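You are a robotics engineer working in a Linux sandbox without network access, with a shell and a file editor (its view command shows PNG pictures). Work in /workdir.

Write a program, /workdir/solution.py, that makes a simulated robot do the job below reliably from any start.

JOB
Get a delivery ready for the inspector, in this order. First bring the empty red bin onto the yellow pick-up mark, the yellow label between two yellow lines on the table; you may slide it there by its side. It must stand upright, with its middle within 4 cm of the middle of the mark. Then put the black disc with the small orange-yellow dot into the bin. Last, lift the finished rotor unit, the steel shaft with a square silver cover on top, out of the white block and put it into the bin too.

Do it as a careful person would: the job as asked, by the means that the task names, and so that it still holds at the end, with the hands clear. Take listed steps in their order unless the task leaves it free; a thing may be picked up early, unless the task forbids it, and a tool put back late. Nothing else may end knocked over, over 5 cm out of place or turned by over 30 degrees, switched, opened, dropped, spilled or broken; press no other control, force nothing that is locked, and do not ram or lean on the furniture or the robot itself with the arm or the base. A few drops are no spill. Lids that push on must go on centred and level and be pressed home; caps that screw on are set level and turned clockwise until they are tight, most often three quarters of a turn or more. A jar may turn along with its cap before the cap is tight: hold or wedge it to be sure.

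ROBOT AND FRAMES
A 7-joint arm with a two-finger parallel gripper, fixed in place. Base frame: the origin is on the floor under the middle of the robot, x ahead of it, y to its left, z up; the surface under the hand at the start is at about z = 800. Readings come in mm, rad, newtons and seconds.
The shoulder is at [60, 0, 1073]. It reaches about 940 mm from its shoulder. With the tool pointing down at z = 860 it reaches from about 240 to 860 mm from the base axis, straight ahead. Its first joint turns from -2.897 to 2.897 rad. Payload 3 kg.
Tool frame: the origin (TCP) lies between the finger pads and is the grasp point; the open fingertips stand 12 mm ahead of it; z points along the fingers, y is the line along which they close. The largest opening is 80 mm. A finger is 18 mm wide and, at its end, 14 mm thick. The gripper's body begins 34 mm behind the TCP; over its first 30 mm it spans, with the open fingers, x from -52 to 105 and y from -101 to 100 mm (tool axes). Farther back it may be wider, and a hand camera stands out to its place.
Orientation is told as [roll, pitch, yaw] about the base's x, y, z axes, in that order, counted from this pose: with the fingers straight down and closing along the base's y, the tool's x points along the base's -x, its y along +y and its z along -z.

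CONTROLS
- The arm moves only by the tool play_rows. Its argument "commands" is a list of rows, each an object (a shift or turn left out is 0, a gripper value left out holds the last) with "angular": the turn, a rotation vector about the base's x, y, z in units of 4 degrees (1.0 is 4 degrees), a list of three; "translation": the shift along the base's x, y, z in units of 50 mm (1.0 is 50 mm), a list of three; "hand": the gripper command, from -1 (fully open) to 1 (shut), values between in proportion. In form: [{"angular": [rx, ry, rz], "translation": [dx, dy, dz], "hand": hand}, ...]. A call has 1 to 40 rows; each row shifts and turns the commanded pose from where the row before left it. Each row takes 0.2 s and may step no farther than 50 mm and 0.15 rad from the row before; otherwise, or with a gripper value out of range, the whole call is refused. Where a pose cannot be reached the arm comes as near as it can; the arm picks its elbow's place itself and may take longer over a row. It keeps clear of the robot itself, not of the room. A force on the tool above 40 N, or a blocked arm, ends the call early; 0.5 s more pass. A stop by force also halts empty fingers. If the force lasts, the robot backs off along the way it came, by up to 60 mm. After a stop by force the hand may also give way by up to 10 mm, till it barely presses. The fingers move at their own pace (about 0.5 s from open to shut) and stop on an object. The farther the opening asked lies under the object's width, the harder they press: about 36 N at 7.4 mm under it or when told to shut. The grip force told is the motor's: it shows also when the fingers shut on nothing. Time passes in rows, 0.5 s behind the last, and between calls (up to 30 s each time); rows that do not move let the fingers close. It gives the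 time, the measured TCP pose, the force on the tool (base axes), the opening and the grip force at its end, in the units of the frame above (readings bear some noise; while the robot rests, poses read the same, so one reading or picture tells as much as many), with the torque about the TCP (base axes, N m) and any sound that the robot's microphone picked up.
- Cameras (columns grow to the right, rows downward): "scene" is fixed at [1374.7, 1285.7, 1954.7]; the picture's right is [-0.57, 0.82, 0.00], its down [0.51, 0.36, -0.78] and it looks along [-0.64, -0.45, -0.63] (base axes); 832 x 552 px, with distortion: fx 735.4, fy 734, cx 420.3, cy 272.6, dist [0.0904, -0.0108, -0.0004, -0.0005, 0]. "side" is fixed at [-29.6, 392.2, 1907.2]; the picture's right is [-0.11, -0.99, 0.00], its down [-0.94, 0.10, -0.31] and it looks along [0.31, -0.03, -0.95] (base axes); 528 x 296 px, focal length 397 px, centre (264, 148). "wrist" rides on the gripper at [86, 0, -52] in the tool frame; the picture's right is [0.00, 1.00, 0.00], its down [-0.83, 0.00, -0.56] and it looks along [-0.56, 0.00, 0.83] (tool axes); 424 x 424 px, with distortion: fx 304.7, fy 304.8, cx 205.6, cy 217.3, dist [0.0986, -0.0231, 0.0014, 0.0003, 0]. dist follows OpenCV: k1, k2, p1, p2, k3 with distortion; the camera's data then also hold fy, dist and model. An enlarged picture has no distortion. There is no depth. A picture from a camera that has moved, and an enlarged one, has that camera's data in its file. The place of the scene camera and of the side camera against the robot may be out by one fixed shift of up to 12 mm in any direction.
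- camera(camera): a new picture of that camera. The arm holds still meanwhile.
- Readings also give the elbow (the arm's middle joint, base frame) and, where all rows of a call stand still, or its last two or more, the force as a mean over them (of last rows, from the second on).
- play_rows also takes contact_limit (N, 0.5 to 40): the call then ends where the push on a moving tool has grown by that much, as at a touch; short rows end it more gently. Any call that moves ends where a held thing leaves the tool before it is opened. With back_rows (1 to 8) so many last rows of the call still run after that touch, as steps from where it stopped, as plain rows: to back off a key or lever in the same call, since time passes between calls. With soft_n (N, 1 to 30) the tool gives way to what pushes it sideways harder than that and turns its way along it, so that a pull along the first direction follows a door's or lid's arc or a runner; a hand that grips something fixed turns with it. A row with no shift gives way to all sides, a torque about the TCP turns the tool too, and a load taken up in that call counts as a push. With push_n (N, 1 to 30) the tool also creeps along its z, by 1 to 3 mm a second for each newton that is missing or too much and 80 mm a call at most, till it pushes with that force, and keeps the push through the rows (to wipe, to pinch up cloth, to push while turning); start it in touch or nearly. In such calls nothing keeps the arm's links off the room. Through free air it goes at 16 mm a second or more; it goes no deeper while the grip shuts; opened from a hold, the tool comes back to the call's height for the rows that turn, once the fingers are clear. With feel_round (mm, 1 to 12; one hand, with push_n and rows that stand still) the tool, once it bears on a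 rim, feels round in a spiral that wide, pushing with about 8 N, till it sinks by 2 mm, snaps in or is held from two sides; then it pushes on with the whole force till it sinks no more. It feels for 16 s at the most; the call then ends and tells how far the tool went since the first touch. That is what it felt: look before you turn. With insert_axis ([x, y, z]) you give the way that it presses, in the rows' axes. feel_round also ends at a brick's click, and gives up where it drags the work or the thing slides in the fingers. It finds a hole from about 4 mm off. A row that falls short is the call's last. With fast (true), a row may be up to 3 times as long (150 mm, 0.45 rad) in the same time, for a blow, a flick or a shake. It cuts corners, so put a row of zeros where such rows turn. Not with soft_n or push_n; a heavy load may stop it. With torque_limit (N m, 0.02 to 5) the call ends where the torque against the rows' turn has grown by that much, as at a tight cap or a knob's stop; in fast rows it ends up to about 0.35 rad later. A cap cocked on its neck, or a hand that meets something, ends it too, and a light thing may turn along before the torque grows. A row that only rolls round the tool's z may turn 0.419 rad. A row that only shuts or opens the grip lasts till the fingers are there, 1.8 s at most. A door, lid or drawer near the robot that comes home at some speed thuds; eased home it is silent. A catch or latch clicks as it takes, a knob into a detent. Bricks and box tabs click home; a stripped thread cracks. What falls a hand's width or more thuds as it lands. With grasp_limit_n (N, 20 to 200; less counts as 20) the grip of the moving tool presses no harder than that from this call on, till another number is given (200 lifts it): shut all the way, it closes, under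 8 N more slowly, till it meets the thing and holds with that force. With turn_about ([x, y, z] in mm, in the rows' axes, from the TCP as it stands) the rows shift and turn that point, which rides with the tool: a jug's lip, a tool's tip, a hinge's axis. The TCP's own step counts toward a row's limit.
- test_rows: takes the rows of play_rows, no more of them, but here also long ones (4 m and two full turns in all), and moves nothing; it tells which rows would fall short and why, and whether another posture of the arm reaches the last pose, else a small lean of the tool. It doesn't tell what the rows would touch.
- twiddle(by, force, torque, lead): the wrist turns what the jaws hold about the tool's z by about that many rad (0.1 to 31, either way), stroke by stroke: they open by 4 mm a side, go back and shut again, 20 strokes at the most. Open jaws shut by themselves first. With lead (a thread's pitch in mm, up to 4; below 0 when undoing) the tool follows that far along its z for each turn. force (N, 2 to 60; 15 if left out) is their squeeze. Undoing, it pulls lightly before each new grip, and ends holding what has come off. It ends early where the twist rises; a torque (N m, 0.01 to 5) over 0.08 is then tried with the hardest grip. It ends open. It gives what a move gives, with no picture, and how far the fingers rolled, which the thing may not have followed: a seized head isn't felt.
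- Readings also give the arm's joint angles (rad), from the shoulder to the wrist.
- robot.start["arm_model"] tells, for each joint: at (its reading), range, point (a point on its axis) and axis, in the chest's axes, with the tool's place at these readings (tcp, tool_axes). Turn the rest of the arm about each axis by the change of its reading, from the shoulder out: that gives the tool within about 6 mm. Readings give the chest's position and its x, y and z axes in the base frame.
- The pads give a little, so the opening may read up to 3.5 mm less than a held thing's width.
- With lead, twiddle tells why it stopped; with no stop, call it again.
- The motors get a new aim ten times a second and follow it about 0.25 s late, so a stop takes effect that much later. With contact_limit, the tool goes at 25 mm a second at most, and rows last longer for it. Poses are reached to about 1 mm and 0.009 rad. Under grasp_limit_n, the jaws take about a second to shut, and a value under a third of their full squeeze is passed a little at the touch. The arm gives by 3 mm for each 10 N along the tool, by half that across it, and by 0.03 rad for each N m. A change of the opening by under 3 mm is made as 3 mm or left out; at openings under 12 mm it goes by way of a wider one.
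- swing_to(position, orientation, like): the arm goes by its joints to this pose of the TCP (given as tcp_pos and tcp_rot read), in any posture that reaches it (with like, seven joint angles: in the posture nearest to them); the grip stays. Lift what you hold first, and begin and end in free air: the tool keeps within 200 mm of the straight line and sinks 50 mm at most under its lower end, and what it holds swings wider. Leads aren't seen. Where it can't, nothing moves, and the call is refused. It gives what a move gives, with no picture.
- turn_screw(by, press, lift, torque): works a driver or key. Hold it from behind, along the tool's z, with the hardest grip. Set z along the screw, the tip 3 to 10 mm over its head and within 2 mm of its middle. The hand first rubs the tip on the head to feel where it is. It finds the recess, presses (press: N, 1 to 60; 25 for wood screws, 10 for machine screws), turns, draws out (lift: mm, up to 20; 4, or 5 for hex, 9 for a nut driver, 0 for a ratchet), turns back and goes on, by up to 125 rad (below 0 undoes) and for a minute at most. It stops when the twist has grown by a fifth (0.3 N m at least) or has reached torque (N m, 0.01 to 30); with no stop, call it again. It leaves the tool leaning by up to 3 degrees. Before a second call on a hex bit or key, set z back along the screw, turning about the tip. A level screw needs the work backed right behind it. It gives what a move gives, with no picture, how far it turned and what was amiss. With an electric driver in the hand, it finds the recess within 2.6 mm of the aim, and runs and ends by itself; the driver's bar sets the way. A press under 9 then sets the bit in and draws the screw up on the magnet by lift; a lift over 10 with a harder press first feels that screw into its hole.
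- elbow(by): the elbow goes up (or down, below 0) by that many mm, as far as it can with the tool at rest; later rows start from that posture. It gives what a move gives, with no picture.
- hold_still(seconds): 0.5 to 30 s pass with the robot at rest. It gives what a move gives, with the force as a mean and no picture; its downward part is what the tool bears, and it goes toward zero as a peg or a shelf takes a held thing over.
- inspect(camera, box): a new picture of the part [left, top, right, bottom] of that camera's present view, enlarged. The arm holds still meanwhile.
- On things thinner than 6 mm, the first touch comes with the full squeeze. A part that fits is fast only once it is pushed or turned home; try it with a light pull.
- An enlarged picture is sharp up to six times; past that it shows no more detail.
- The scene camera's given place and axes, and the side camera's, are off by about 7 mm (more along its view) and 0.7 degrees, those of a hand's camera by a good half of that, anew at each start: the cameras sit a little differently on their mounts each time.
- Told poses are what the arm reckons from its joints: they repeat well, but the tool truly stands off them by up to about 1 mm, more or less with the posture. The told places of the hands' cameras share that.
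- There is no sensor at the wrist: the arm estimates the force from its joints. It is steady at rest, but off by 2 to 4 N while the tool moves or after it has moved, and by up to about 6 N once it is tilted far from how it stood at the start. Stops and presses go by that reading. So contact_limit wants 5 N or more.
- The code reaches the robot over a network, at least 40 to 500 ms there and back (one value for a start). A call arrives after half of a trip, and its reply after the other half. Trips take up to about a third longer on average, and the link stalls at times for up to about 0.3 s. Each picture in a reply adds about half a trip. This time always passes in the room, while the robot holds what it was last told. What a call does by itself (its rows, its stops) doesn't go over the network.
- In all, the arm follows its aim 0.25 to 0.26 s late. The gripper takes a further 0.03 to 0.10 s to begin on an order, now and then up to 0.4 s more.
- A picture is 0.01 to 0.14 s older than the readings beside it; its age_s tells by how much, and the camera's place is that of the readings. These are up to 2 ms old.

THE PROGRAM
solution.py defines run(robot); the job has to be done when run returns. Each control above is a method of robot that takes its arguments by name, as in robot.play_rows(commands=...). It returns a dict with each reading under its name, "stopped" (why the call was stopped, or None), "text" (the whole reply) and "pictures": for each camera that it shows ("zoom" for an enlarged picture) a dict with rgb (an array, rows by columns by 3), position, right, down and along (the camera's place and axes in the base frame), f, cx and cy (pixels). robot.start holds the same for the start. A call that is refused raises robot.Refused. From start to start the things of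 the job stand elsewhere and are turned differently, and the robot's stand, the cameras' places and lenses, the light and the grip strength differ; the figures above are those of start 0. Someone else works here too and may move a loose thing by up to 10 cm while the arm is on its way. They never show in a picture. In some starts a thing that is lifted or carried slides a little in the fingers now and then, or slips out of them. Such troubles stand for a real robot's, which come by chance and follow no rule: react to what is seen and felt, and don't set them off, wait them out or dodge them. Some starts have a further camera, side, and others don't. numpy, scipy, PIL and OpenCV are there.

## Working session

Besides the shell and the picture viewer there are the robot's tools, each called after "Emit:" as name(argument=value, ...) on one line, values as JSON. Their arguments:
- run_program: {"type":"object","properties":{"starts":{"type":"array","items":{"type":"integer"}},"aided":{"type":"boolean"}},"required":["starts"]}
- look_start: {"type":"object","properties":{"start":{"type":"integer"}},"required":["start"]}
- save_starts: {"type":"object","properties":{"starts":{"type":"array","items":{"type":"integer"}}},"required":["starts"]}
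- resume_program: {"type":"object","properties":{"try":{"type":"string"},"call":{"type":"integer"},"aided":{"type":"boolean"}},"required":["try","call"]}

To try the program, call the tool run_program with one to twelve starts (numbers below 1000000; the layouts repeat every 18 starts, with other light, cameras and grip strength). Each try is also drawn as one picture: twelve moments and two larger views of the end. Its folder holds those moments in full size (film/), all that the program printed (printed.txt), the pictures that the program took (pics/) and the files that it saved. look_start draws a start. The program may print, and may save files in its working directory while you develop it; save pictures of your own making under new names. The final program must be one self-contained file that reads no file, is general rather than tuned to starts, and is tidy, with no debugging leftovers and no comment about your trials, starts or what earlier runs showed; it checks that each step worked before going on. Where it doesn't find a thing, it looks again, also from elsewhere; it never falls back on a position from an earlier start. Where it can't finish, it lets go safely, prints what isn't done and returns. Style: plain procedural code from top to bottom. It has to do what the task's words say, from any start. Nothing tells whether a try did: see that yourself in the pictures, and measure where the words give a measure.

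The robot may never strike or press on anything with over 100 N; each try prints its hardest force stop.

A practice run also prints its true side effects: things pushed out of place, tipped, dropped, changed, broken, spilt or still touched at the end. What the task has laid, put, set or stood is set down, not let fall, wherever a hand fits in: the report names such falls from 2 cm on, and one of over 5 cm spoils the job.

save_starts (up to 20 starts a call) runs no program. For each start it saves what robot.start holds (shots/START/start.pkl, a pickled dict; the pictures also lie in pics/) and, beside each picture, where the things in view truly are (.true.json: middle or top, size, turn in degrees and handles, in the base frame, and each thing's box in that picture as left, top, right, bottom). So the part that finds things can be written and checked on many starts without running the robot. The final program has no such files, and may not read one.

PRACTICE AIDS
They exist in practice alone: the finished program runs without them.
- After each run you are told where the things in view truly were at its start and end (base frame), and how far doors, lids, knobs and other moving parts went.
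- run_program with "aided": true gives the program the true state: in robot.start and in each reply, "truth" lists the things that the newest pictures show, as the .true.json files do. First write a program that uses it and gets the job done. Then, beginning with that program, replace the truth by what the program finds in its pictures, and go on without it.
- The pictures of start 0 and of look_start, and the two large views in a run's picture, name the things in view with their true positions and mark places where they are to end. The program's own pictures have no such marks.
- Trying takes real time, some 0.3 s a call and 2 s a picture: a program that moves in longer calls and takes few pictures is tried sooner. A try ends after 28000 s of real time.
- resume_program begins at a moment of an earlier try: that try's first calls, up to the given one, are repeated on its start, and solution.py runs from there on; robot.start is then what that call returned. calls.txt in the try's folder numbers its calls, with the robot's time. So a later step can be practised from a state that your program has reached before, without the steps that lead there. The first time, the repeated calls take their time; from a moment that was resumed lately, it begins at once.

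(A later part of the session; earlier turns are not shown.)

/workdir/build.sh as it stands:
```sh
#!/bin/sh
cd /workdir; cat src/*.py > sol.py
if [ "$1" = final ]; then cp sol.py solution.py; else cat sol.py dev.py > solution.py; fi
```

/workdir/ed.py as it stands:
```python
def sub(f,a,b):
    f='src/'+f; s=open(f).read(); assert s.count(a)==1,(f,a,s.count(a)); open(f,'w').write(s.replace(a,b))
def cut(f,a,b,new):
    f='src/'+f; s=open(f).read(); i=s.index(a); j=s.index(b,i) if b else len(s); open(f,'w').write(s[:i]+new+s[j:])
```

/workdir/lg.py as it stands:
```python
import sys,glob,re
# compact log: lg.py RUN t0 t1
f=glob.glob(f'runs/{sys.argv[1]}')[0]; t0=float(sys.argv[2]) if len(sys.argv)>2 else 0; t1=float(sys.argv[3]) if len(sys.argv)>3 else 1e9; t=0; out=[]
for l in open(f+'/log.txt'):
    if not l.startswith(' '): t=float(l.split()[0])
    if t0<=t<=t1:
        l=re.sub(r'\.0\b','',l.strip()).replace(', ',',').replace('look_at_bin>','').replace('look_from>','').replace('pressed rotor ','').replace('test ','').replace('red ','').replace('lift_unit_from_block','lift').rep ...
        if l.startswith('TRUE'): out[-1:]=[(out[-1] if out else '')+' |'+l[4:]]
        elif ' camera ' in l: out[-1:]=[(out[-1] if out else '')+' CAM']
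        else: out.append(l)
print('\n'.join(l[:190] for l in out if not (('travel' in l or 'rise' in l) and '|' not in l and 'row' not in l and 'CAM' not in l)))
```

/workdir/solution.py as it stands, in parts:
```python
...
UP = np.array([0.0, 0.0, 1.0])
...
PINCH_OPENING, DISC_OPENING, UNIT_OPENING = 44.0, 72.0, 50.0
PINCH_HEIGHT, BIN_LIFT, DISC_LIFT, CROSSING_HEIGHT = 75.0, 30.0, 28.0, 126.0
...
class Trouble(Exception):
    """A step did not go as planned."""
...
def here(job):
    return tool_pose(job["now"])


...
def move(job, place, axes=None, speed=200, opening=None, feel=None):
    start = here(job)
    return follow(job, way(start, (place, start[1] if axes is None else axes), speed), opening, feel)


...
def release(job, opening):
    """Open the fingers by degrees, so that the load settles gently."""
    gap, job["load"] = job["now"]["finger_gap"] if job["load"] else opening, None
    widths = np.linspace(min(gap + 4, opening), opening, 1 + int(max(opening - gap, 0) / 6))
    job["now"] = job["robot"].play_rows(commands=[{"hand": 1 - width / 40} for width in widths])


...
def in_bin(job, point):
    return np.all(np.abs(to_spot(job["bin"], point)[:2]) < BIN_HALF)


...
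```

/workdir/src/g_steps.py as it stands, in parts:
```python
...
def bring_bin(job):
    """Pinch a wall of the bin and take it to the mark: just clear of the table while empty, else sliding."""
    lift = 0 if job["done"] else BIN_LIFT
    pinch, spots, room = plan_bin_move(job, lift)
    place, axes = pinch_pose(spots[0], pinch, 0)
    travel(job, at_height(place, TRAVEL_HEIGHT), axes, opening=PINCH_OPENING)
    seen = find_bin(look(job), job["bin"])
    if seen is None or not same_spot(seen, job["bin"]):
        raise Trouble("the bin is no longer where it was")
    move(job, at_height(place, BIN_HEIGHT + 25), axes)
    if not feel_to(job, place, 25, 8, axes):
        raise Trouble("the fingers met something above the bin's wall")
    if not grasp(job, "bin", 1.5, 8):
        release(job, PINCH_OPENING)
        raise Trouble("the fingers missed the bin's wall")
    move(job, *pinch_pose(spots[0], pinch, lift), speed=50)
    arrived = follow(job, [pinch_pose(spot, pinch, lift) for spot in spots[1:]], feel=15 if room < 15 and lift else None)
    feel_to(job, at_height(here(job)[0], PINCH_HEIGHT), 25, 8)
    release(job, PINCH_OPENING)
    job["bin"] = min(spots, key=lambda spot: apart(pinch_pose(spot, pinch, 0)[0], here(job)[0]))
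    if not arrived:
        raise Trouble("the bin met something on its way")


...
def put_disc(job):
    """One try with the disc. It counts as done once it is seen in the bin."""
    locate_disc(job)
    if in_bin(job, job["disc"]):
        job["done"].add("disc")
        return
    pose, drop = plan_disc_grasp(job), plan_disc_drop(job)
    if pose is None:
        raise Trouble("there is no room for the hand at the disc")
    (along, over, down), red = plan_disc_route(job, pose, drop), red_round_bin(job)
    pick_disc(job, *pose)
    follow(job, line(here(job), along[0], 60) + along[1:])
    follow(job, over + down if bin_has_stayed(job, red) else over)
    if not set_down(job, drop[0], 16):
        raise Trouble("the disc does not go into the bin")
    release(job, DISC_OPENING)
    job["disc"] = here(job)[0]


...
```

```bash
cd /workdir && for b in 022 023 024 025 026 027 028 029 030 032; do for f in runs/${b}_*; do [ -f $f/log.txt ] && grep -H "left the tool" $f/log.txt | grep put_unit | sed 's/runs.//; s/.log.txt//; s/next_step>put_unit>//; s/: the held.*//' | cut -c1-140; done; done; echo; ls -d runs/02[2-9]_* runs/03[02]_* | wc -l; grep -l "unit slipped" runs/031_*/printed.txt; python lg.py 032_start57 | tail -22 | cut -c1-170
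```

```text
42
runs/031_start46/printed.txt
runs/031_start52/printed.txt
89.8 Lbin>travel 13 p[498,477,1175] F[0.5,-1.6,-1.2] g79.8/0 q0.2 CAM
94.1 Ldisc>travel 17 p[494,576,1060] F[1.1,0.1,-0.1] g79.8/0 q0.2 CAM
98.5 Lbin>travel 17 p[498,475,1175] F[-0.4,-0.9,-0.8] g79.8/0 q0.2 CAM
100.9 lift>travel 8 p[238,506,1090] F[0.2,-1.8,-1.1] g49.7/0 q0.4 CAM
102.6 lift 2 p[280,467,1068] F[-0.5,-1.6,0.4] g49.7/0 q0.3
105.7 lift 13 p[273,473,1008] F[0.8,0.1,-2.3] g49.7/0 q0
106.9 lift 3 p[261,485,948] F[0,0.6,-2.6] g49.7/0 q0
109.5 lift>pinch_cover>feel_to 10 p[229,516,948] F[1.1,0,-2.1] g49.7/0 q0.1
111.2 lift>pinch_cover>grasp 1 p[229,516,948] F[1,0.8,-5.9] g24.1/35 q0.1 | unit [207,538,887] -45 2
113.4 lift 8 p[230,516,1028] F[-1.2,0.5,-14.9] g24.1/36 q0.1 | unit [208,539,967] -46 2 | white unit stand [207,539,834] -45 0
116.3 lift 8 p[251,495,1043] F[-0.4,-0.9,-15.1] g23.8/36 q0.2 | unit [266,479,978] -46 47
120.5 lay_unit 17 p[604,565,1035] F[0.8,-0.1,-14.1] g23.8/36 q-0.4 | unit [581,542,974] -136 58
125 lay_unit>set_down>feel_to 20 p[604,565,936] F[0.7,0.3,-12.2] g23.8/36 q-0.3 | unit [580,542,876] -136 58
127.8 lay_unit>set_down>feel_to 11 p[604,564,914] F[0.6,-0.5,-11.6] g23.8/36 q-0.3 | unit [581,540,854] -136 58
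130.8 lay_unit 12 p[622,584,880] F[0.4,-2.2,-7.4] g23.8/36 q-0.3   heard: thud | unit [586,549,833] -143 76
133 lay_unit>release 4 p[622,584,881] F[1.8,-1.1,-0.7] g43.8/0 q-0.3 | unit [587,548,831] -141 77
134.6 lay_unit 5 p[615,576,923] F[1,-0.3,-1.1] g43.8/0 q-0.3
139.4 Lbin>travel 15 p[498,476,1175] F[0.8,-2,-0.8] g79.8/0 q-0.1 CAM
143.6 Lloose_unit>travel 17 p[542,562,1130] F[1,-0.3,0.6] g79.8/0 q-0 CAM
146.1 Lloose_unit>travel 5 p[514,410,1129] F[1.1,-0.7,-0.3] g79.8/0 q-0.1 CAM
147.8 Lloose_unit>travel 5 p[384,518,1128] F[1.7,-0.4,-0.4] g79.8/0 q0.1 CAM
155.1 Lbin>travel 18 p[498,476,1175] F[-0.5,-0.2,-0.8] g79.8/0 q-0.2 CAM
```

```bash
cd /workdir && for f in runs/0*/; do n=$(grep -c "unit slipped" $f/printed.txt 2>/dev/null); d=$(grep -c "disc slipped" $f/printed.txt 2>/dev/null); [ "$n$d" != "00" ] && echo "$f u$n d$d $(grep -c DROP $f/log.txt 2>/dev/null)"; done | tail -50; grep -h "left the tool" runs/*/log.txt | grep -i unit | cut -c1-150 | tail; grep -n -i "left the tool" runs/031_start46/calls.txt runs/031_start52/calls.txt | cut -c1-250
```

```text
runs/014_start5/ u1 d1 0
runs/016_start15/ u0 d5 0
runs/016_start5/ u0 d2 0
runs/018_start15/ u5 d0 
runs/021_start1/ u1 d1 2
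runs/021_start11/ u0 d3 0
runs/021_start13/ u0 d1 1
runs/021_start3/ u1 d0 1
runs/021_start4/ u1 d4 1
runs/028_start19/ u0 d1 0
runs/028_start20/ u0 d1 0
runs/029_start25/ u0 d4 0
runs/029_start26/ u0 d1 0
runs/029_start28/ u0 d1 0
runs/029_start35/ u0 d2 0
runs/030_start25/ u0 d1 0
runs/030_start33/ u0 d1 0
runs/030_start41/ u0 d1 0
runs/031_start43/ u0 d1 
runs/031_start46/ u1 d1 
runs/031_start49/ u0 d2 
runs/031_start52/ u1 d3 
runs/032_start55/ u0 d1 0
runs/032_start63/ u0 d1 0
runs/033_start66/ u0 d2 0
runs/033_start67/ u0 d1 0
```

```bash
cd /workdir && head -5 runs/031_start46/calls.txt | cut -c1-250; tail -28 runs/031_start46/calls.txt | cut -c1-200; cat runs/031_start46/printed.txt
```

```text
1 2.6 s play_rows
2 2.6 s camera
3 4.0 s play_rows
4 4.0 s camera
5 10.5 s play_rows
55 119.8 s play_rows
56 121.0 s play_rows
57 123.6 s play_rows
58 125.3 s play_rows
59 127.5 s play_rows
60 129.8 s play_rows
61 134.5 s play_rows
62 139.2 s play_rows
63 141.5 s play_rows
64 143.4 s play_rows
65 145.1 s play_rows
66 146.2 s play_rows
67 150.5 s play_rows
68 150.6 s camera
69 154.7 s play_rows
70 154.8 s camera
71 156.4 s play_rows
72 156.5 s camera
73 158.1 s play_rows
74 158.1 s camera
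75 163.6 s play_rows
76 163.7 s camera
77 165.4 s play_rows
78 165.5 s camera
79 167.8 s play_rows
80 167.9 s camera
81 175.9 s play_rows
82 176.0 s camera
Trouble: the disc slipped out of the fingers.
Trouble: the unit slipped out of the fingers.
Not done: the unit fell into the bin instead of being set down.
```

```bash
cd /workdir && cp -r src src_bak4 && python - <<'E'
from ed import *
sub('g_steps.py','''    lift = 0 if job["done"] else BIN_LIFT
''','''    loaded = job["done"] or job["disc"] is not None and in_bin(job, job["disc"])
    lift = 0 if loaded else BIN_LIFT
''')
sub('g_steps.py','''        raise Trouble("the disc does not go into the bin")
    release(job, DISC_OPENING)
''','''        raise Trouble("the disc does not go into the bin")
    move(job, here(job)[0] + UP * 2)  # A fingertip that bears on the floor would drag the bin as it opens.
    release(job, DISC_OPENING)
''')
E
./build.sh final && python -m pyflakes solution.py 2>&1 | head; python - <<'E'
import ast,re
s=open('/workdir/solution.py').read(); t=ast.parse(s)
names=[]
for n in t.body:
    if isinstance(n,(ast.FunctionDef,ast.ClassDef)): names.append(n.name)
    elif isinstance(n,ast.Assign):
        for x in ast.walk(n.targets[0]):
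            if isinstance(x,ast.Name): names.append(x.id)
    elif isinstance(n,(ast.Import,ast.ImportFrom)): names+= [a.asname or a.name for a in n.names]
print([n for n in names if len(re.findall(r'\b'+n+r'\b',s))<2]); print(max(len(l) for l in s.splitlines()), len(s.splitlines()))
print([l for l in s.splitlines() if '#' in l])
print(sorted(set(re.findall(r'job\["(\w+)"\]',s))))
E
grep -n "print(" solution.py
```

```text
python3.13: No module named pyflakes
[]
126 1209
['# The robot.', '# The things; heights count from the table.', '# The grips.', '# ---------------------------------------------------------------- geometry', '# ---------------------------------------------------------------- pictures', '# ---------------------------------------------------------------- finding the bin', '# ---------------------------------------------------------------- finding the other things', '# ---------------------------------------------------------------- room for the hand', '# ---------------------------------------------------------------- moving', '# ---------------------------------------------------------------- looking round', '# ---------------------------------------------------------------- the bin', '# ---------------------------------------------------------------- the disc', '    move(job, here(job)[0] + UP * 2)  # A fingertip that bears on the floor would drag the bin as it opens.', '# ---------------------------------------------------------------- the rotor unit', '# ---------------------------------------------------------------- the job']
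['bin', 'block', 'cover', 'disc', 'done', 'dotted', 'fallen', 'fixtures', 'least_gap', 'load', 'mark', 'mount', 'now', 'placed', 'rest', 'robot', 'side', 'unit', 'views']
1188:        print(f"The hand could not be taken clear: {trouble}.")
1200:            print(f"Trouble: {trouble}.")
1209:    print(f"Not done: {'; '.join(faults)}." if faults else "Done: the bin is on the mark, with the disc and the unit in it.")
```

Emit:
run_program(starts=[84,85,86,87,88,89,90,91,92,93,94,95])

```text
start 84: the program ran to its end; ended at 188 s after 85 calls; force stops 0; side effects: none; picture: runs/034_start84/film.png
truly, at the start (base frame, mm): red bin middle [467.0, 560.0, 850.0], turned 51.0 degrees; yellow pick-up mark top [581.0, 567.0, 800.0], turned -45.0 degrees; test disc middle [-13.0, 518.0, 806.0], turned -49.0 degrees; pressed rotor unit middle [128.0, 617.0, 886.0], turned -45.0 degrees; back cover of the pressed unit middle [128.0, 617.0, 949.0], turned to 0.0 degrees (shut 0.0, open 360.0); white unit stand middle [128.0, 617.0, 834.0], turned -45.0 degrees
truly, at the end (base frame, mm): red bin middle [581.0, 568.0, 850.0], turned 135.0 degrees; yellow pick-up mark top [581.0, 567.0, 800.0], turned -45.0 degrees; test disc middle [561.0, 589.0, 810.0], turned -90.0 degrees; pressed rotor unit middle [583.0, 547.0, 831.0], turned -115.0 degrees; arbor press ram middle [679.0, 326.0, 1123.0], slid to 0.0 (shut 0.0, open 39.0); arbor press lever middle [715.0, 298.0, 1228.0], turned to -0.0 degrees (shut 0.0, open 90.0); back cover of the pressed unit middle [626.0, 591.0, 846.0], turned to -1.6 degrees (shut 0.0, open 360.0)
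truly, parts that move: back cover of the pressed unit turns from 0 (shut) to 360 (open) degrees: 0 at the start, -1.6 to 0.9 on the way, -1.6 at the end; arbor press ram slides from 0 (shut) to 39 (open) mm: 0 at the start, 0 to 0 on the way, 0 at the end; arbor press lever turns from 0 (shut) to 90 (open) degrees: -0 at the start, -0 to -0 on the way, -0 at the end; red emergency stop slides from 0 (shut) to 8 (open) mm: 0 at the start, 0 to 0 on the way, 0 at the end; press power switch turns from 0 (shut) to 90 (open) degrees: 90 at the start, 90 to 90 on the way, 90 at the end; counter reset button slides from 0 (shut) to 4 (open) mm: -0 at the start, -0 to -0 on the way, -0 at the end; press button slides from 0 (shut) to 4 (open) mm: -0 at the start, -0 to -0 on the way, -0 at the end; back button slides from 0 (shut) to 4 (open) mm: -0 at the start, -0 to -0 on the way, -0 at the end
Trouble: the disc slipped out of the fingers.
Done: the bin is on the mark, with the disc and the unit in it.

start 85: the program ran to its end; ended at 238 s after 101 calls; force stops 0; side effects: none; picture: runs/034_start85/film.png
truly, at the start (base frame, mm): red bin middle [794.0, 172.0, 850.0], turned 2.0 degrees; yellow pick-up mark top [812.0, 40.0, 800.0], turned -90.0 degrees; test disc middle [379.0, 540.0, 806.0], turned -109.0 degrees; pressed rotor unit middle [527.0, 442.0, 886.0], turned -90.0 degrees; back cover of the pressed unit middle [527.0, 442.0, 949.0], turned to 0.0 degrees (shut 0.0, open 360.0)
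truly, at the end (base frame, mm): red bin middle [813.0, 35.0, 850.0], turned 90.0 degrees; yellow pick-up mark top [812.0, 40.0, 800.0], turned -90.0 degrees; test disc middle [817.0, 65.0, 810.0], turned 180.0 degrees; pressed rotor unit middle [805.0, 17.0, 831.0], turned -163.0 degrees; arbor press ram middle [710.0, -200.0, 1123.0], slid to 0.0 (shut 0.0, open 39.0); arbor press lever middle [716.0, -245.0, 1228.0], turned to -0.0 degrees (shut 0.0, open 90.0); back cover of the pressed unit middle [867.0, 16.0, 846.0], turned to -1.1 degrees (shut 0.0, open 360.0); bench scale middle [460.0, -73.0, 809.0], turned -90.0 degrees
truly, parts that move: back cover of the pressed unit turns from 0 (shut) to 360 (open) degrees: 0 at the start, -3.9 to 0.2 on the way, -1.1 at the end; arbor press ram slides from 0 (shut) to 39 (open) mm: 0 at the start, 0 to 0 on the way, 0 at the end; arbor press lever turns from 0 (shut) to 90 (open) degrees: -0 at the start, -0 to -0 on the way, -0 at the end; red emergency stop slides from 0 (shut) to 8 (open) mm: 0 at the start, 0 to 0 on the way, 0 at the end; press power switch turns from 0 (shut) to 90 (open) degrees: 90 at the start, 90 to 90 on the way, 90 at the end; counter reset button slides from 0 (shut) to 4 (open) mm: -0 at the start, -0 to -0 on the way, -0 at the end; press button slides from 0 (shut) to 4 (open) mm: -0 at the start, -0 to -0 on the way, -0 at the end; back button slides from 0 (shut) to 4 (open) mm: -0 at the start, -0 to -0 on the way, -0 at the end
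Trouble: the disc slipped out of the fingers.
Trouble: the disc slipped out of the fingers.
Done: the bin is on the mark, with the disc and the unit in it.

start 86: the program ran to its end; ended at 173 s after 76 calls; force stops 0; side effects: none; picture: runs/034_start86/film.png
truly, at the start (base frame, mm): red bin middle [610.0, 87.0, 850.0], turned -30.0 degrees; yellow pick-up mark top [762.0, 90.0, 800.0], turned -90.0 degrees; test disc middle [339.0, 408.0, 806.0], turned -41.0 degrees; pressed rotor unit middle [477.0, 331.0, 886.0], turned -90.0 degrees; back cover of the pressed unit middle [477.0, 331.0, 949.0], turned to 0.0 degrees (shut 0.0, open 360.0); white unit stand middle [477.0, 331.0, 834.0], turned -90.0 degrees; red emergency stop middle [615.0, 495.0, 858.0], slid to 0.0 (shut 0.0, open 8.0); press power switch middle [576.0, 550.0, 844.0], turned to 90.0 degrees (shut 0.0, open 90.0)
truly, at the end (base frame, mm): red bin middle [762.0, 87.0, 850.0], turned -90.0 degrees; yellow pick-up mark top [762.0, 90.0, 800.0], turned -90.0 degrees; test disc middle [766.0, 114.0, 810.0], turned -116.0 degrees; pressed rotor unit middle [749.0, 68.0, 831.0], turned 139.0 degrees; arbor press ram middle [660.0, -150.0, 1123.0], slid to 0.0 (shut 0.0, open 39.0); arbor press lever middle [666.0, -195.0, 1228.0], turned to -0.0 degrees (shut 0.0, open 90.0); back cover of the pressed unit middle [810.0, 67.0, 846.0], turned to 13.7 degrees (shut 0.0, open 360.0)
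truly, parts that move: back cover of the pressed unit turns from 0 (shut) to 360 (open) degrees: 0 at the start, 0 to 13.7 on the way, 13.7 at the end; red emergency stop slides from 0 (shut) to 8 (open) mm: 0 at the start, 0 to 0 on the way, 0 at the end; press power switch turns from 0 (shut) to 90 (open) degrees: 90 at the start, 90 to 90 on the way, 90 at the end; arbor press ram slides from 0 (shut) to 39 (open) mm: 0 at the start, 0 to 0 on the way, 0 at the end; arbor press lever turns from 0 (shut) to 90 (open) degrees: -0 at the start, -0 to -0 on the way, -0 at the end; counter reset button slides from 0 (shut) to 4 (open) mm: -0 at the start, -0 to -0 on the way, -0 at the end; bench scale tare button slides from 0 (shut) to 2 (open) mm: -0 at the start, -0 to -0 on the way, -0 at the end; balancer lid turns from 0 (shut) to 95 (open) degrees: -0 at the start, -0 to -0 on the way, -0 at the end
Done: the bin is on the mark, with the disc and the unit in it.

start 87: the program ran to its end; ended at 208 s after 96 calls; force stops 0; side effects: none; picture: runs/034_start87/film.png
truly, at the start (base frame, mm): red bin middle [355.0, 321.0, 850.0], turned -57.0 degrees; yellow pick-up mark top [511.0, 638.0, 800.0], turned -45.0 degrees; test disc middle [49.0, 440.0, 806.0], turned 35.0 degrees; pressed rotor unit middle [170.0, 575.0, 886.0], turned -45.0 degrees; back cover of the pressed unit middle [170.0, 575.0, 949.0], turned to 0.0 degrees (shut 0.0, open 360.0); white unit stand middle [170.0, 575.0, 834.0], turned -45.0 degrees
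truly, at the end (base frame, mm): red bin middle [512.0, 641.0, 850.0], turned -45.0 degrees; yellow pick-up mark top [511.0, 638.0, 800.0], turned -45.0 degrees; test disc middle [492.0, 666.0, 810.0], turned -45.0 degrees; pressed rotor unit middle [516.0, 622.0, 831.0], turned -125.0 degrees; arbor press ram middle [608.0, 396.0, 1123.0], slid to 0.0 (shut 0.0, open 39.0); arbor press lever middle [644.0, 368.0, 1228.0], turned to -0.0 degrees (shut 0.0, open 90.0); back cover of the pressed unit middle [560.0, 665.0, 846.0], turned to 0.6 degrees (shut 0.0, open 360.0); white unit stand middle [171.0, 575.0, 834.0], turned -45.0 degrees
truly, parts that move: back cover of the pressed unit turns from 0 (shut) to 360 (open) degrees: 0 at the start, -1.2 to 1.8 on the way, 0.6 at the end; arbor press ram slides from 0 (shut) to 39 (open) mm: 0 at the start, 0 to 0 on the way, 0 at the end; arbor press lever turns from 0 (shut) to 90 (open) degrees: -0 at the start, -0 to -0 on the way, -0 at the end; bench scale tare button slides from 0 (shut) to 2 (open) mm: -0 at the start, -0 to -0 on the way, -0 at the end; red emergency stop slides from 0 (shut) to 8 (open) mm: 0 at the start, 0 to 0 on the way, 0 at the end; press power switch turns from 0 (shut) to 90 (open) degrees: 90 at the start, 90 to 90 on the way, 90 at the end; counter reset button slides from 0 (shut) to 4 (open) mm: -0 at the start, -0 to -0 on the way, -0 at the end; press button slides from 0 (shut) to 4 (open) mm: -0 at the start, -0 to -0 on the way, -0 at the end
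Trouble: the disc slipped out of the fingers.
Trouble: the disc slipped out of the fingers.
Done: the bin is on the mark, with the disc and the unit in it.

start 88: the program ran to its end; ended at 195 s after 94 calls; force stops 0; side effects: none; picture: runs/034_start88/film.png
truly, at the start (base frame, mm): red bin middle [496.0, 614.0, 850.0], turned 125.0 degrees; yellow pick-up mark top [581.0, 638.0, 800.0], turned -45.0 degrees; test disc middle [166.0, 530.0, 806.0], turned -63.0 degrees; pressed rotor unit middle [138.0, 678.0, 886.0], turned -45.0 degrees; arbor press ram middle [679.0, 396.0, 1123.0], slid to 0.0 (shut 0.0, open 39.0); arbor press lever middle [715.0, 368.0, 1228.0], turned to -0.0 degrees (shut 0.0, open 90.0); bench scale tare button middle [433.0, 167.0, 819.0], slid to -0.0 (shut 0.0, open 2.0); gauge probe middle [703.0, 4.0, 955.0], slid to -0.0 (shut 0.0, open 60.0); bench scale middle [455.0, 267.0, 809.0], turned -45.0 degrees; gauge measure button middle [610.0, 19.0, 842.0], slid to -0.0 (shut 0.0, open 4.0)
truly, at the end (base frame, mm): red bin middle [567.0, 616.0, 850.0], turned 134.0 degrees; yellow pick-up mark top [581.0, 638.0, 800.0], turned -45.0 degrees; test disc middle [550.0, 636.0, 810.0], turned -115.0 degrees; pressed rotor unit middle [570.0, 596.0, 831.0], turned -123.0 degrees; arbor press ram middle [679.0, 396.0, 1123.0], slid to 0.0 (shut 0.0, open 39.0); arbor press lever middle [715.0, 368.0, 1228.0], turned to -0.0 degrees (shut 0.0, open 90.0); back cover of the pressed unit middle [615.0, 638.0, 846.0], turned to -0.0 degrees (shut 0.0, open 360.0); bench scale middle [455.0, 267.0, 809.0], turned -45.0 degrees
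truly, parts that move: arbor press ram slides from 0 (shut) to 39 (open) mm: 0 at the start, 0 to 0 on the way, 0 at the end; arbor press lever turns from 0 (shut) to 90 (open) degrees: -0 at the start, -0 to -0 on the way, -0 at the end; bench scale tare button slides from 0 (shut) to 2 (open) mm: -0 at the start, -0 to -0 on the way, -0 at the end; gauge probe slides from 0 (shut) to 60 (open) mm: -0 at the start, -0 to -0 on the way, -0 at the end; gauge measure button slides from 0 (shut) to 4 (open) mm: -0 at the start, -0 to -0 on the way, -0 at the end; back cover of the pressed unit turns from 0 (shut) to 360 (open) degrees: 0 at the start, -0.1 to 1.5 on the way, -0 at the end; red emergency stop slides from 0 (shut) to 8 (open) mm: 0 at the start, 0 to 0 on the way, 0 at the end; press power switch turns from 0 (shut) to 90 (open) degrees: 90 at the start, 90 to 90 on the way, 90 at the end
Trouble: the fingers met something above the bin's wall.
Trouble: the disc slipped out of the fingers.
Done: the bin is on the mark, with the disc and the unit in it.

start 89: the program ran to its end; ended at 185 s after 84 calls; force stops 0; side effects: none; picture: runs/034_start89/film.png
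truly, at the start (base frame, mm): red bin middle [465.0, 515.0, 850.0], turned 138.0 degrees; yellow pick-up mark top [510.0, 638.0, 800.0], turned -45.0 degrees; test disc middle [232.0, 585.0, 806.0], turned 26.0 degrees; pressed rotor unit middle [154.0, 670.0, 886.0], turned -45.0 degrees; back cover of the pressed unit middle [154.0, 670.0, 949.0], turned to 0.0 degrees (shut 0.0, open 360.0); white unit stand middle [154.0, 670.0, 834.0], turned -45.0 degrees
truly, at the end (base frame, mm): red bin middle [511.0, 642.0, 850.0], turned 135.0 degrees; yellow pick-up mark top [510.0, 638.0, 800.0], turned -45.0 degrees; test disc middle [493.0, 665.0, 810.0], turned -152.0 degrees; pressed rotor unit middle [514.0, 624.0, 831.0], turned -140.0 degrees; arbor press ram middle [608.0, 396.0, 1123.0], slid to 0.0 (shut 0.0, open 39.0); arbor press lever middle [644.0, 369.0, 1228.0], turned to -0.0 degrees (shut 0.0, open 90.0); back cover of the pressed unit middle [558.0, 667.0, 846.0], turned to 4.1 degrees (shut 0.0, open 360.0)
truly, parts that move: back cover of the pressed unit turns from 0 (shut) to 360 (open) degrees: 0 at the start, 0 to 4.1 on the way, 4.1 at the end; arbor press ram slides from 0 (shut) to 39 (open) mm: 0 at the start, 0 to 0 on the way, 0 at the end; arbor press lever turns from 0 (shut) to 90 (open) degrees: -0 at the start, -0 to -0 on the way, -0 at the end; bench scale tare button slides from 0 (shut) to 2 (open) mm: -0 at the start, -0 to -0 on the way, -0 at the end; gauge measure button slides from 0 (shut) to 4 (open) mm: -0 at the start, -0 to -0 on the way, -0 at the end; red emergency stop slides from 0 (shut) to 8 (open) mm: 0 at the start, 0 to 0 on the way, 0 at the end; press power switch turns from 0 (shut) to 90 (open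) degrees: 90 at the start, 90 to 90 on the way, 90 at the end; counter reset button slides from 0 (shut) to 4 (open) mm: -0 at the start, -0 to -0 on the way, -0 at the end
Trouble: the disc slipped out of the fingers.
Done: the bin is on the mark, with the disc and the unit in it.

start 90: the program ran to its end; ended at 150 s after 67 calls; force stops 0; side effects: none; picture: runs/034_start90/film.png
truly, at the start (base frame, mm): red bin middle [327.0, 630.0, 850.0], turned -42.0 degrees; yellow pick-up mark top [546.0, 602.0, 800.0], turned -45.0 degrees; test disc middle [211.0, 284.0, 806.0], turned 129.0 degrees; pressed rotor unit middle [110.0, 635.0, 886.0], turned -45.0 degrees; arbor press ram middle [643.0, 361.0, 1123.0], slid to 0.0 (shut 0.0, open 39.0); arbor press lever middle [680.0, 333.0, 1228.0], turned to -0.0 degrees (shut 0.0, open 90.0); back cover of the pressed unit middle [110.0, 635.0, 949.0], turned to 0.0 degrees (shut 0.0, open 360.0); bench scale middle [427.0, 223.0, 809.0], turned -45.0 degrees
truly, at the end (base frame, mm): red bin middle [549.0, 605.0, 850.0], turned -44.0 degrees; yellow pick-up mark top [546.0, 602.0, 800.0], turned -45.0 degrees; test disc middle [529.0, 629.0, 810.0], turned 99.0 degrees; pressed rotor unit middle [556.0, 584.0, 831.0], turned -128.0 degrees; arbor press ram middle [643.0, 361.0, 1123.0], slid to 0.0 (shut 0.0, open 39.0); arbor press lever middle [680.0, 333.0, 1228.0], turned to -0.0 degrees (shut 0.0, open 90.0); back cover of the pressed unit middle [599.0, 628.0, 846.0], turned to 1.5 degrees (shut 0.0, open 360.0)
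truly, parts that move: arbor press ram slides from 0 (shut) to 39 (open) mm: 0 at the start, 0 to 0 on the way, 0 at the end; arbor press lever turns from 0 (shut) to 90 (open) degrees: -0 at the start, -0 to -0 on the way, -0 at the end; back cover of the pressed unit turns from 0 (shut) to 360 (open) degrees: 0 at the start, 0 to 4.2 on the way, 1.5 at the end; red emergency stop slides from 0 (shut) to 8 (open) mm: 0 at the start, 0 to 0 on the way, 0 at the end; press power switch turns from 0 (shut) to 90 (open) degrees: 90 at the start, 90 to 90 on the way, 90 at the end; counter reset button slides from 0 (shut) to 4 (open) mm: -0 at the start, -0 to -0 on the way, -0 at the end; press button slides from 0 (shut) to 4 (open) mm: -0 at the start, -0 to -0 on the way, -0 at the end; back button slides from 0 (shut) to 4 (open) mm: -0 at the start, -0 to -0 on the way, -0 at the end
Done: the bin is on the mark, with the disc and the unit in it.

start 91: the program ran to its end; ended at 162 s after 71 calls; force stops 0; side effects: none; picture: runs/034_start91/film.png
truly, at the start (base frame, mm): red bin middle [676.0, 140.0, 850.0], turned -6.0 degrees; yellow pick-up mark top [812.0, -10.0, 800.0], turned -90.0 degrees; test disc middle [422.0, 553.0, 806.0], turned 146.0 degrees; pressed rotor unit middle [527.0, 424.0, 886.0], turned -90.0 degrees; back cover of the pressed unit middle [527.0, 424.0, 949.0], turned to 0.0 degrees (shut 0.0, open 360.0); white unit stand middle [527.0, 424.0, 834.0], turned -90.0 degrees; press power switch middle [626.0, 450.0, 844.0], turned to 90.0 degrees (shut 0.0, open 90.0); counter reset button middle [622.0, 500.0, 839.0], slid to -0.0 (shut 0.0, open 4.0); press button middle [622.0, 550.0, 839.0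], slid to -0.0 (shut 0.0, open 4.0)
truly, at the end (base frame, mm): red bin middle [813.0, -10.0, 850.0], turned -89.0 degrees; yellow pick-up mark top [812.0, -10.0, 800.0], turned -90.0 degrees; test disc middle [816.0, 19.0, 810.0], turned 70.0 degrees; pressed rotor unit middle [804.0, -29.0, 831.0], turned -160.0 degrees; arbor press ram middle [710.0, -250.0, 1123.0], slid to 0.0 (shut 0.0, open 39.0); arbor press lever middle [716.0, -295.0, 1228.0], turned to -0.0 degrees (shut 0.0, open 90.0); back cover of the pressed unit middle [865.0, -29.0, 846.0], turned to -1.6 degrees (shut 0.0, open 360.0); bench scale middle [460.0, -91.0, 809.0], turned -90.0 degrees
truly, parts that move: back cover of the pressed unit turns from 0 (shut) to 360 (open) degrees: 0 at the start, -2.9 to 0.2 on the way, -1.6 at the end; press power switch turns from 0 (shut) to 90 (open) degrees: 90 at the start, 90 to 90 on the way, 90 at the end; counter reset button slides from 0 (shut) to 4 (open) mm: -0 at the start, -0 to -0 on the way, -0 at the end; press button slides from 0 (shut) to 4 (open) mm: -0 at the start, -0 to -0 on the way, -0 at the end; arbor press ram slides from 0 (shut) to 39 (open) mm: 0 at the start, 0 to 0 on the way, 0 at the end; arbor press lever turns from 0 (shut) to 90 (open) degrees: -0 at the start, -0 to -0 on the way, -0 at the end; red emergency stop slides from 0 (shut) to 8 (open) mm: 0 at the start, 0 to 0 on the way, 0 at the end; bench scale tare button slides from 0 (shut) to 2 (open) mm: -0 at the start, -0 to -0 on the way, -0 at the end
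Done: the bin is on the mark, with the disc and the unit in it.

start 92: the program ran to its end; ended at 161 s after 68 calls; force stops 0; side effects: none; picture: runs/034_start92/film.png
truly, at the start (base frame, mm): red bin middle [306.0, 552.0, 850.0], turned -120.0 degrees; yellow pick-up mark top [616.0, 603.0, 800.0], turned -45.0 degrees; test disc middle [25.0, 611.0, 806.0], turned 136.0 degrees; pressed rotor unit middle [143.0, 673.0, 886.0], turned -45.0 degrees; back cover of the pressed unit middle [143.0, 673.0, 949.0], turned to 0.0 degrees (shut 0.0, open 360.0); white unit stand middle [143.0, 673.0, 834.0], turned -45.0 degrees
truly, at the end (base frame, mm): red bin middle [597.0, 583.0, 850.0], turned 135.0 degrees; yellow pick-up mark top [616.0, 603.0, 800.0], turned -45.0 degrees; test disc middle [578.0, 604.0, 810.0], turned 61.0 degrees; pressed rotor unit middle [600.0, 563.0, 831.0], turned -129.0 degrees; arbor press ram middle [714.0, 361.0, 1123.0], slid to 0.0 (shut 0.0, open 39.0); arbor press lever middle [750.0, 333.0, 1228.0], turned to -0.0 degrees (shut 0.0, open 90.0); back cover of the pressed unit middle [644.0, 605.0, 846.0], turned to 1.3 degrees (shut 0.0, open 360.0); bench scale middle [460.0, 261.0, 809.0], turned -45.0 degrees
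truly, parts that move: back cover of the pressed unit turns from 0 (shut) to 360 (open) degrees: 0 at the start, -0.9 to 1.3 on the way, 1.3 at the end; arbor press ram slides from 0 (shut) to 39 (open) mm: 0 at the start, 0 to 0 on the way, 0 at the end; red emergency stop slides from 0 (shut) to 8 (open) mm: 0 at the start, 0 to 0 on the way, 0 at the end; bench scale tare button slides from 0 (shut) to 2 (open) mm: -0 at the start, -0 to -0 on the way, -0 at the end; press power switch turns from 0 (shut) to 90 (open) degrees: 90 at the start, 90 to 90 on the way, 90 at the end; arbor press lever turns from 0 (shut) to 90 (open) degrees: -0 at the start, -0 to -0 on the way, -0 at the end; counter reset button slides from 0 (shut) to 4 (open) mm: -0 at the start, -0 to -0 on the way, -0 at the end; press button slides from 0 (shut) to 4 (open) mm: -0 at the start, -0 to -0 on the way, -0 at the end
Done: the bin is on the mark, with the disc and the unit in it.

start 93: the program ran to its end; ended at 157 s after 72 calls; force stops 0; side effects: none; picture: runs/034_start93/film.png
truly, at the start (base frame, mm): red bin middle [313.0, 281.0, 850.0], turned 178.0 degrees; yellow pick-up mark top [581.0, 567.0, 800.0], turned -45.0 degrees; test disc middle [83.0, 429.0, 806.0], turned -173.0 degrees; pressed rotor unit middle [206.0, 539.0, 886.0], turned -45.0 degrees; back cover of the pressed unit middle [206.0, 539.0, 949.0], turned to 0.0 degrees (shut 0.0, open 360.0); white unit stand middle [206.0, 539.0, 834.0], turned -45.0 degrees
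truly, at the end (base frame, mm): red bin middle [584.0, 564.0, 850.0], turned 134.0 degrees; yellow pick-up mark top [581.0, 567.0, 800.0], turned -45.0 degrees; test disc middle [565.0, 586.0, 810.0], turned 127.0 degrees; pressed rotor unit middle [589.0, 542.0, 831.0], turned -141.0 degrees; arbor press ram middle [679.0, 326.0, 1123.0], slid to 0.0 (shut 0.0, open 39.0); arbor press lever middle [715.0, 298.0, 1228.0], turned to -0.0 degrees (shut 0.0, open 90.0); back cover of the pressed unit middle [634.0, 584.0, 846.0], turned to 4.0 degrees (shut 0.0, open 360.0)
truly, parts that move: back cover of the pressed unit turns from 0 (shut) to 360 (open) degrees: 0 at the start, 0 to 4 on the way, 4 at the end; arbor press ram slides from 0 (shut) to 39 (open) mm: 0 at the start, 0 to 0 on the way, 0 at the end; arbor press lever turns from 0 (shut) to 90 (open) degrees: -0 at the start, -0 to -0 on the way, -0 at the end; red emergency stop slides from 0 (shut) to 8 (open) mm: 0 at the start, 0 to 0 on the way, 0 at the end; press power switch turns from 0 (shut) to 90 (open) degrees: 90 at the start, 90 to 90 on the way, 90 at the end; counter reset button slides from 0 (shut) to 4 (open) mm: -0 at the start, -0 to -0 on the way, -0 at the end; press button slides from 0 (shut) to 4 (open) mm: -0 at the start, -0 to -0 on the way, -0 at the end; back button slides from 0 (shut) to 4 (open) mm: -0 at the start, -0 to -0 on the way, -0 at the end
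Done: the bin is on the mark, with the disc and the unit in it.

start 94: the program ran to its end; ended at 320 s after 123 calls; force stops 0; side effects: none; picture: runs/034_start94/film.png
truly, at the start (base frame, mm): red bin middle [396.0, 246.0, 850.0], turned -15.0 degrees; yellow pick-up mark top [812.0, 40.0, 800.0], turned -90.0 degrees; test disc middle [396.0, 580.0, 806.0], turned 13.0 degrees; pressed rotor unit middle [527.0, 472.0, 886.0], turned -90.0 degrees; bench scale middle [460.0, -43.0, 809.0], turned -90.0 degrees; arbor press ram middle [710.0, -200.0, 1123.0], slid to 0.0 (shut 0.0, open 39.0); back cover of the pressed unit middle [527.0, 472.0, 949.0], turned to 0.0 degrees (shut 0.0, open 360.0); bench scale tare button middle [374.0, -98.0, 819.0], slid to -0.0 (shut 0.0, open 2.0)
truly, at the end (base frame, mm): red bin middle [810.0, 52.0, 850.0], turned -91.0 degrees; yellow pick-up mark top [812.0, 40.0, 800.0], turned -90.0 degrees; test disc middle [812.0, 80.0, 810.0], turned -92.0 degrees; pressed rotor unit middle [800.0, 36.0, 831.0], turned 158.0 degrees; arbor press ram middle [710.0, -200.0, 1123.0], slid to 0.0 (shut 0.0, open 39.0); arbor press lever middle [716.0, -245.0, 1228.0], turned to -0.0 degrees (shut 0.0, open 90.0); back cover of the pressed unit middle [861.0, 34.0, 846.0], turned to 7.6 degrees (shut 0.0, open 360.0); bench scale middle [460.0, -47.0, 809.0], turned -93.0 degrees
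truly, parts that move: arbor press ram slides from 0 (shut) to 39 (open) mm: 0 at the start, 0 to 0 on the way, 0 at the end; back cover of the pressed unit turns from 0 (shut) to 360 (open) degrees: 0 at the start, 0 to 7.6 on the way, 7.6 at the end; bench scale tare button slides from 0 (shut) to 2 (open) mm: -0 at the start, -0 to -0 on the way, -0 at the end; red emergency stop slides from 0 (shut) to 8 (open) mm: 0 at the start, 0 to 0 on the way, 0 at the end; arbor press lever turns from 0 (shut) to 90 (open) degrees: -0 at the start, -0 to -0 on the way, -0 at the end; press button slides from 0 (shut) to 4 (open) mm: -0 at the start, -0 to -0 on the way, -0 at the end; back button slides from 0 (shut) to 4 (open) mm: -0 at the start, -0 to -0 on the way, -0 at the end; counter reset button slides from 0 (shut) to 4 (open) mm: -0 at the start, -0 to -0 on the way, -0 at the end
Trouble: the disc slipped out of the fingers.
Trouble: the disc slipped out of the fingers.
Trouble: the disc slipped out of the fingers.
Trouble: the disc slipped out of the fingers.
Done: the bin is on the mark, with the disc and the unit in it.

start 95: the program ran to its end; ended at 165 s after 72 calls; force stops 0; side effects: none; picture: runs/034_start95/film.png
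truly, at the start (base frame, mm): red bin middle [475.0, 412.0, 850.0], turned 11.0 degrees; yellow pick-up mark top [617.0, 602.0, 800.0], turned -45.0 degrees; test disc middle [187.0, 491.0, 806.0], turned 134.0 degrees; pressed rotor unit middle [268.0, 548.0, 886.0], turned -45.0 degrees; back cover of the pressed unit middle [268.0, 548.0, 949.0], turned to 0.0 degrees (shut 0.0, open 360.0); white unit stand middle [268.0, 548.0, 834.0], turned -45.0 degrees
truly, at the end (base frame, mm): red bin middle [601.0, 583.0, 850.0], turned -46.0 degrees; yellow pick-up mark top [617.0, 602.0, 800.0], turned -45.0 degrees; test disc middle [583.0, 608.0, 810.0], turned 43.0 degrees; pressed rotor unit middle [604.0, 561.0, 831.0], turned -158.0 degrees; arbor press ram middle [714.0, 361.0, 1123.0], slid to 0.0 (shut 0.0, open 39.0); arbor press lever middle [751.0, 333.0, 1228.0], turned to -0.0 degrees (shut 0.0, open 90.0); back cover of the pressed unit middle [648.0, 604.0, 846.0], turned to 8.3 degrees (shut 0.0, open 360.0); white unit stand middle [268.0, 548.0, 834.0], turned -45.0 degrees
truly, parts that move: back cover of the pressed unit turns from 0 (shut) to 360 (open) degrees: 0 at the start, 0 to 8.3 on the way, 8.3 at the end; arbor press ram slides from 0 (shut) to 39 (open) mm: 0 at the start, 0 to 0 on the way, 0 at the end; arbor press lever turns from 0 (shut) to 90 (open) degrees: -0 at the start, -0 to -0 on the way, -0 at the end; red emergency stop slides from 0 (shut) to 8 (open) mm: 0 at the start, 0 to 0 on the way, 0 at the end; bench scale tare button slides from 0 (shut) to 2 (open) mm: -0 at the start, -0 to -0 on the way, -0 at the end; balancer lid turns from 0 (shut) to 95 (open) degrees: -0 at the start, -0 to -0 on the way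, -0 at the end; press power switch turns from 0 (shut) to 90 (open) degrees: 90 at the start, 90 to 90 on the way, 90 at the end; counter reset button slides from 0 (shut) to 4 (open) mm: -0 at the start, -0 to -0 on the way, -0 at the end
Done: the bin is on the mark, with the disc and the unit in it.
```

```bash
cd /workdir; cp -r src src_bak5; cp solution.py final_034.py; ls runs/034_start94/film; cat mont.py
```

```text
00_0s.png
01_23s.png
02_45s.png
03_70s.png
04_94s.png
05_109s.png
06_131s.png
07_150s.png
08_188s.png
09_219s.png
10_264s.png
11_320s.png
import sys
from PIL import Image
out=sys.argv[1]; cols=int(sys.argv[2]); sc=float(sys.argv[3]); ims=[Image.open(f).convert('RGB') for f in sys.argv[4:]]
ims=[i.resize((int(i.width*sc),int(i.height*sc)),Image.LANCZOS) for i in ims]
w=max(i.width for i in ims); h=max(i.height for i in ims)
W=Image.new('RGB',(w*cols,h*((len(ims)+cols-1)//cols)))
for k,i in enumerate(ims): W.paste(i,((k%cols)*w,(k//cols)*h))
W.save(out)
```

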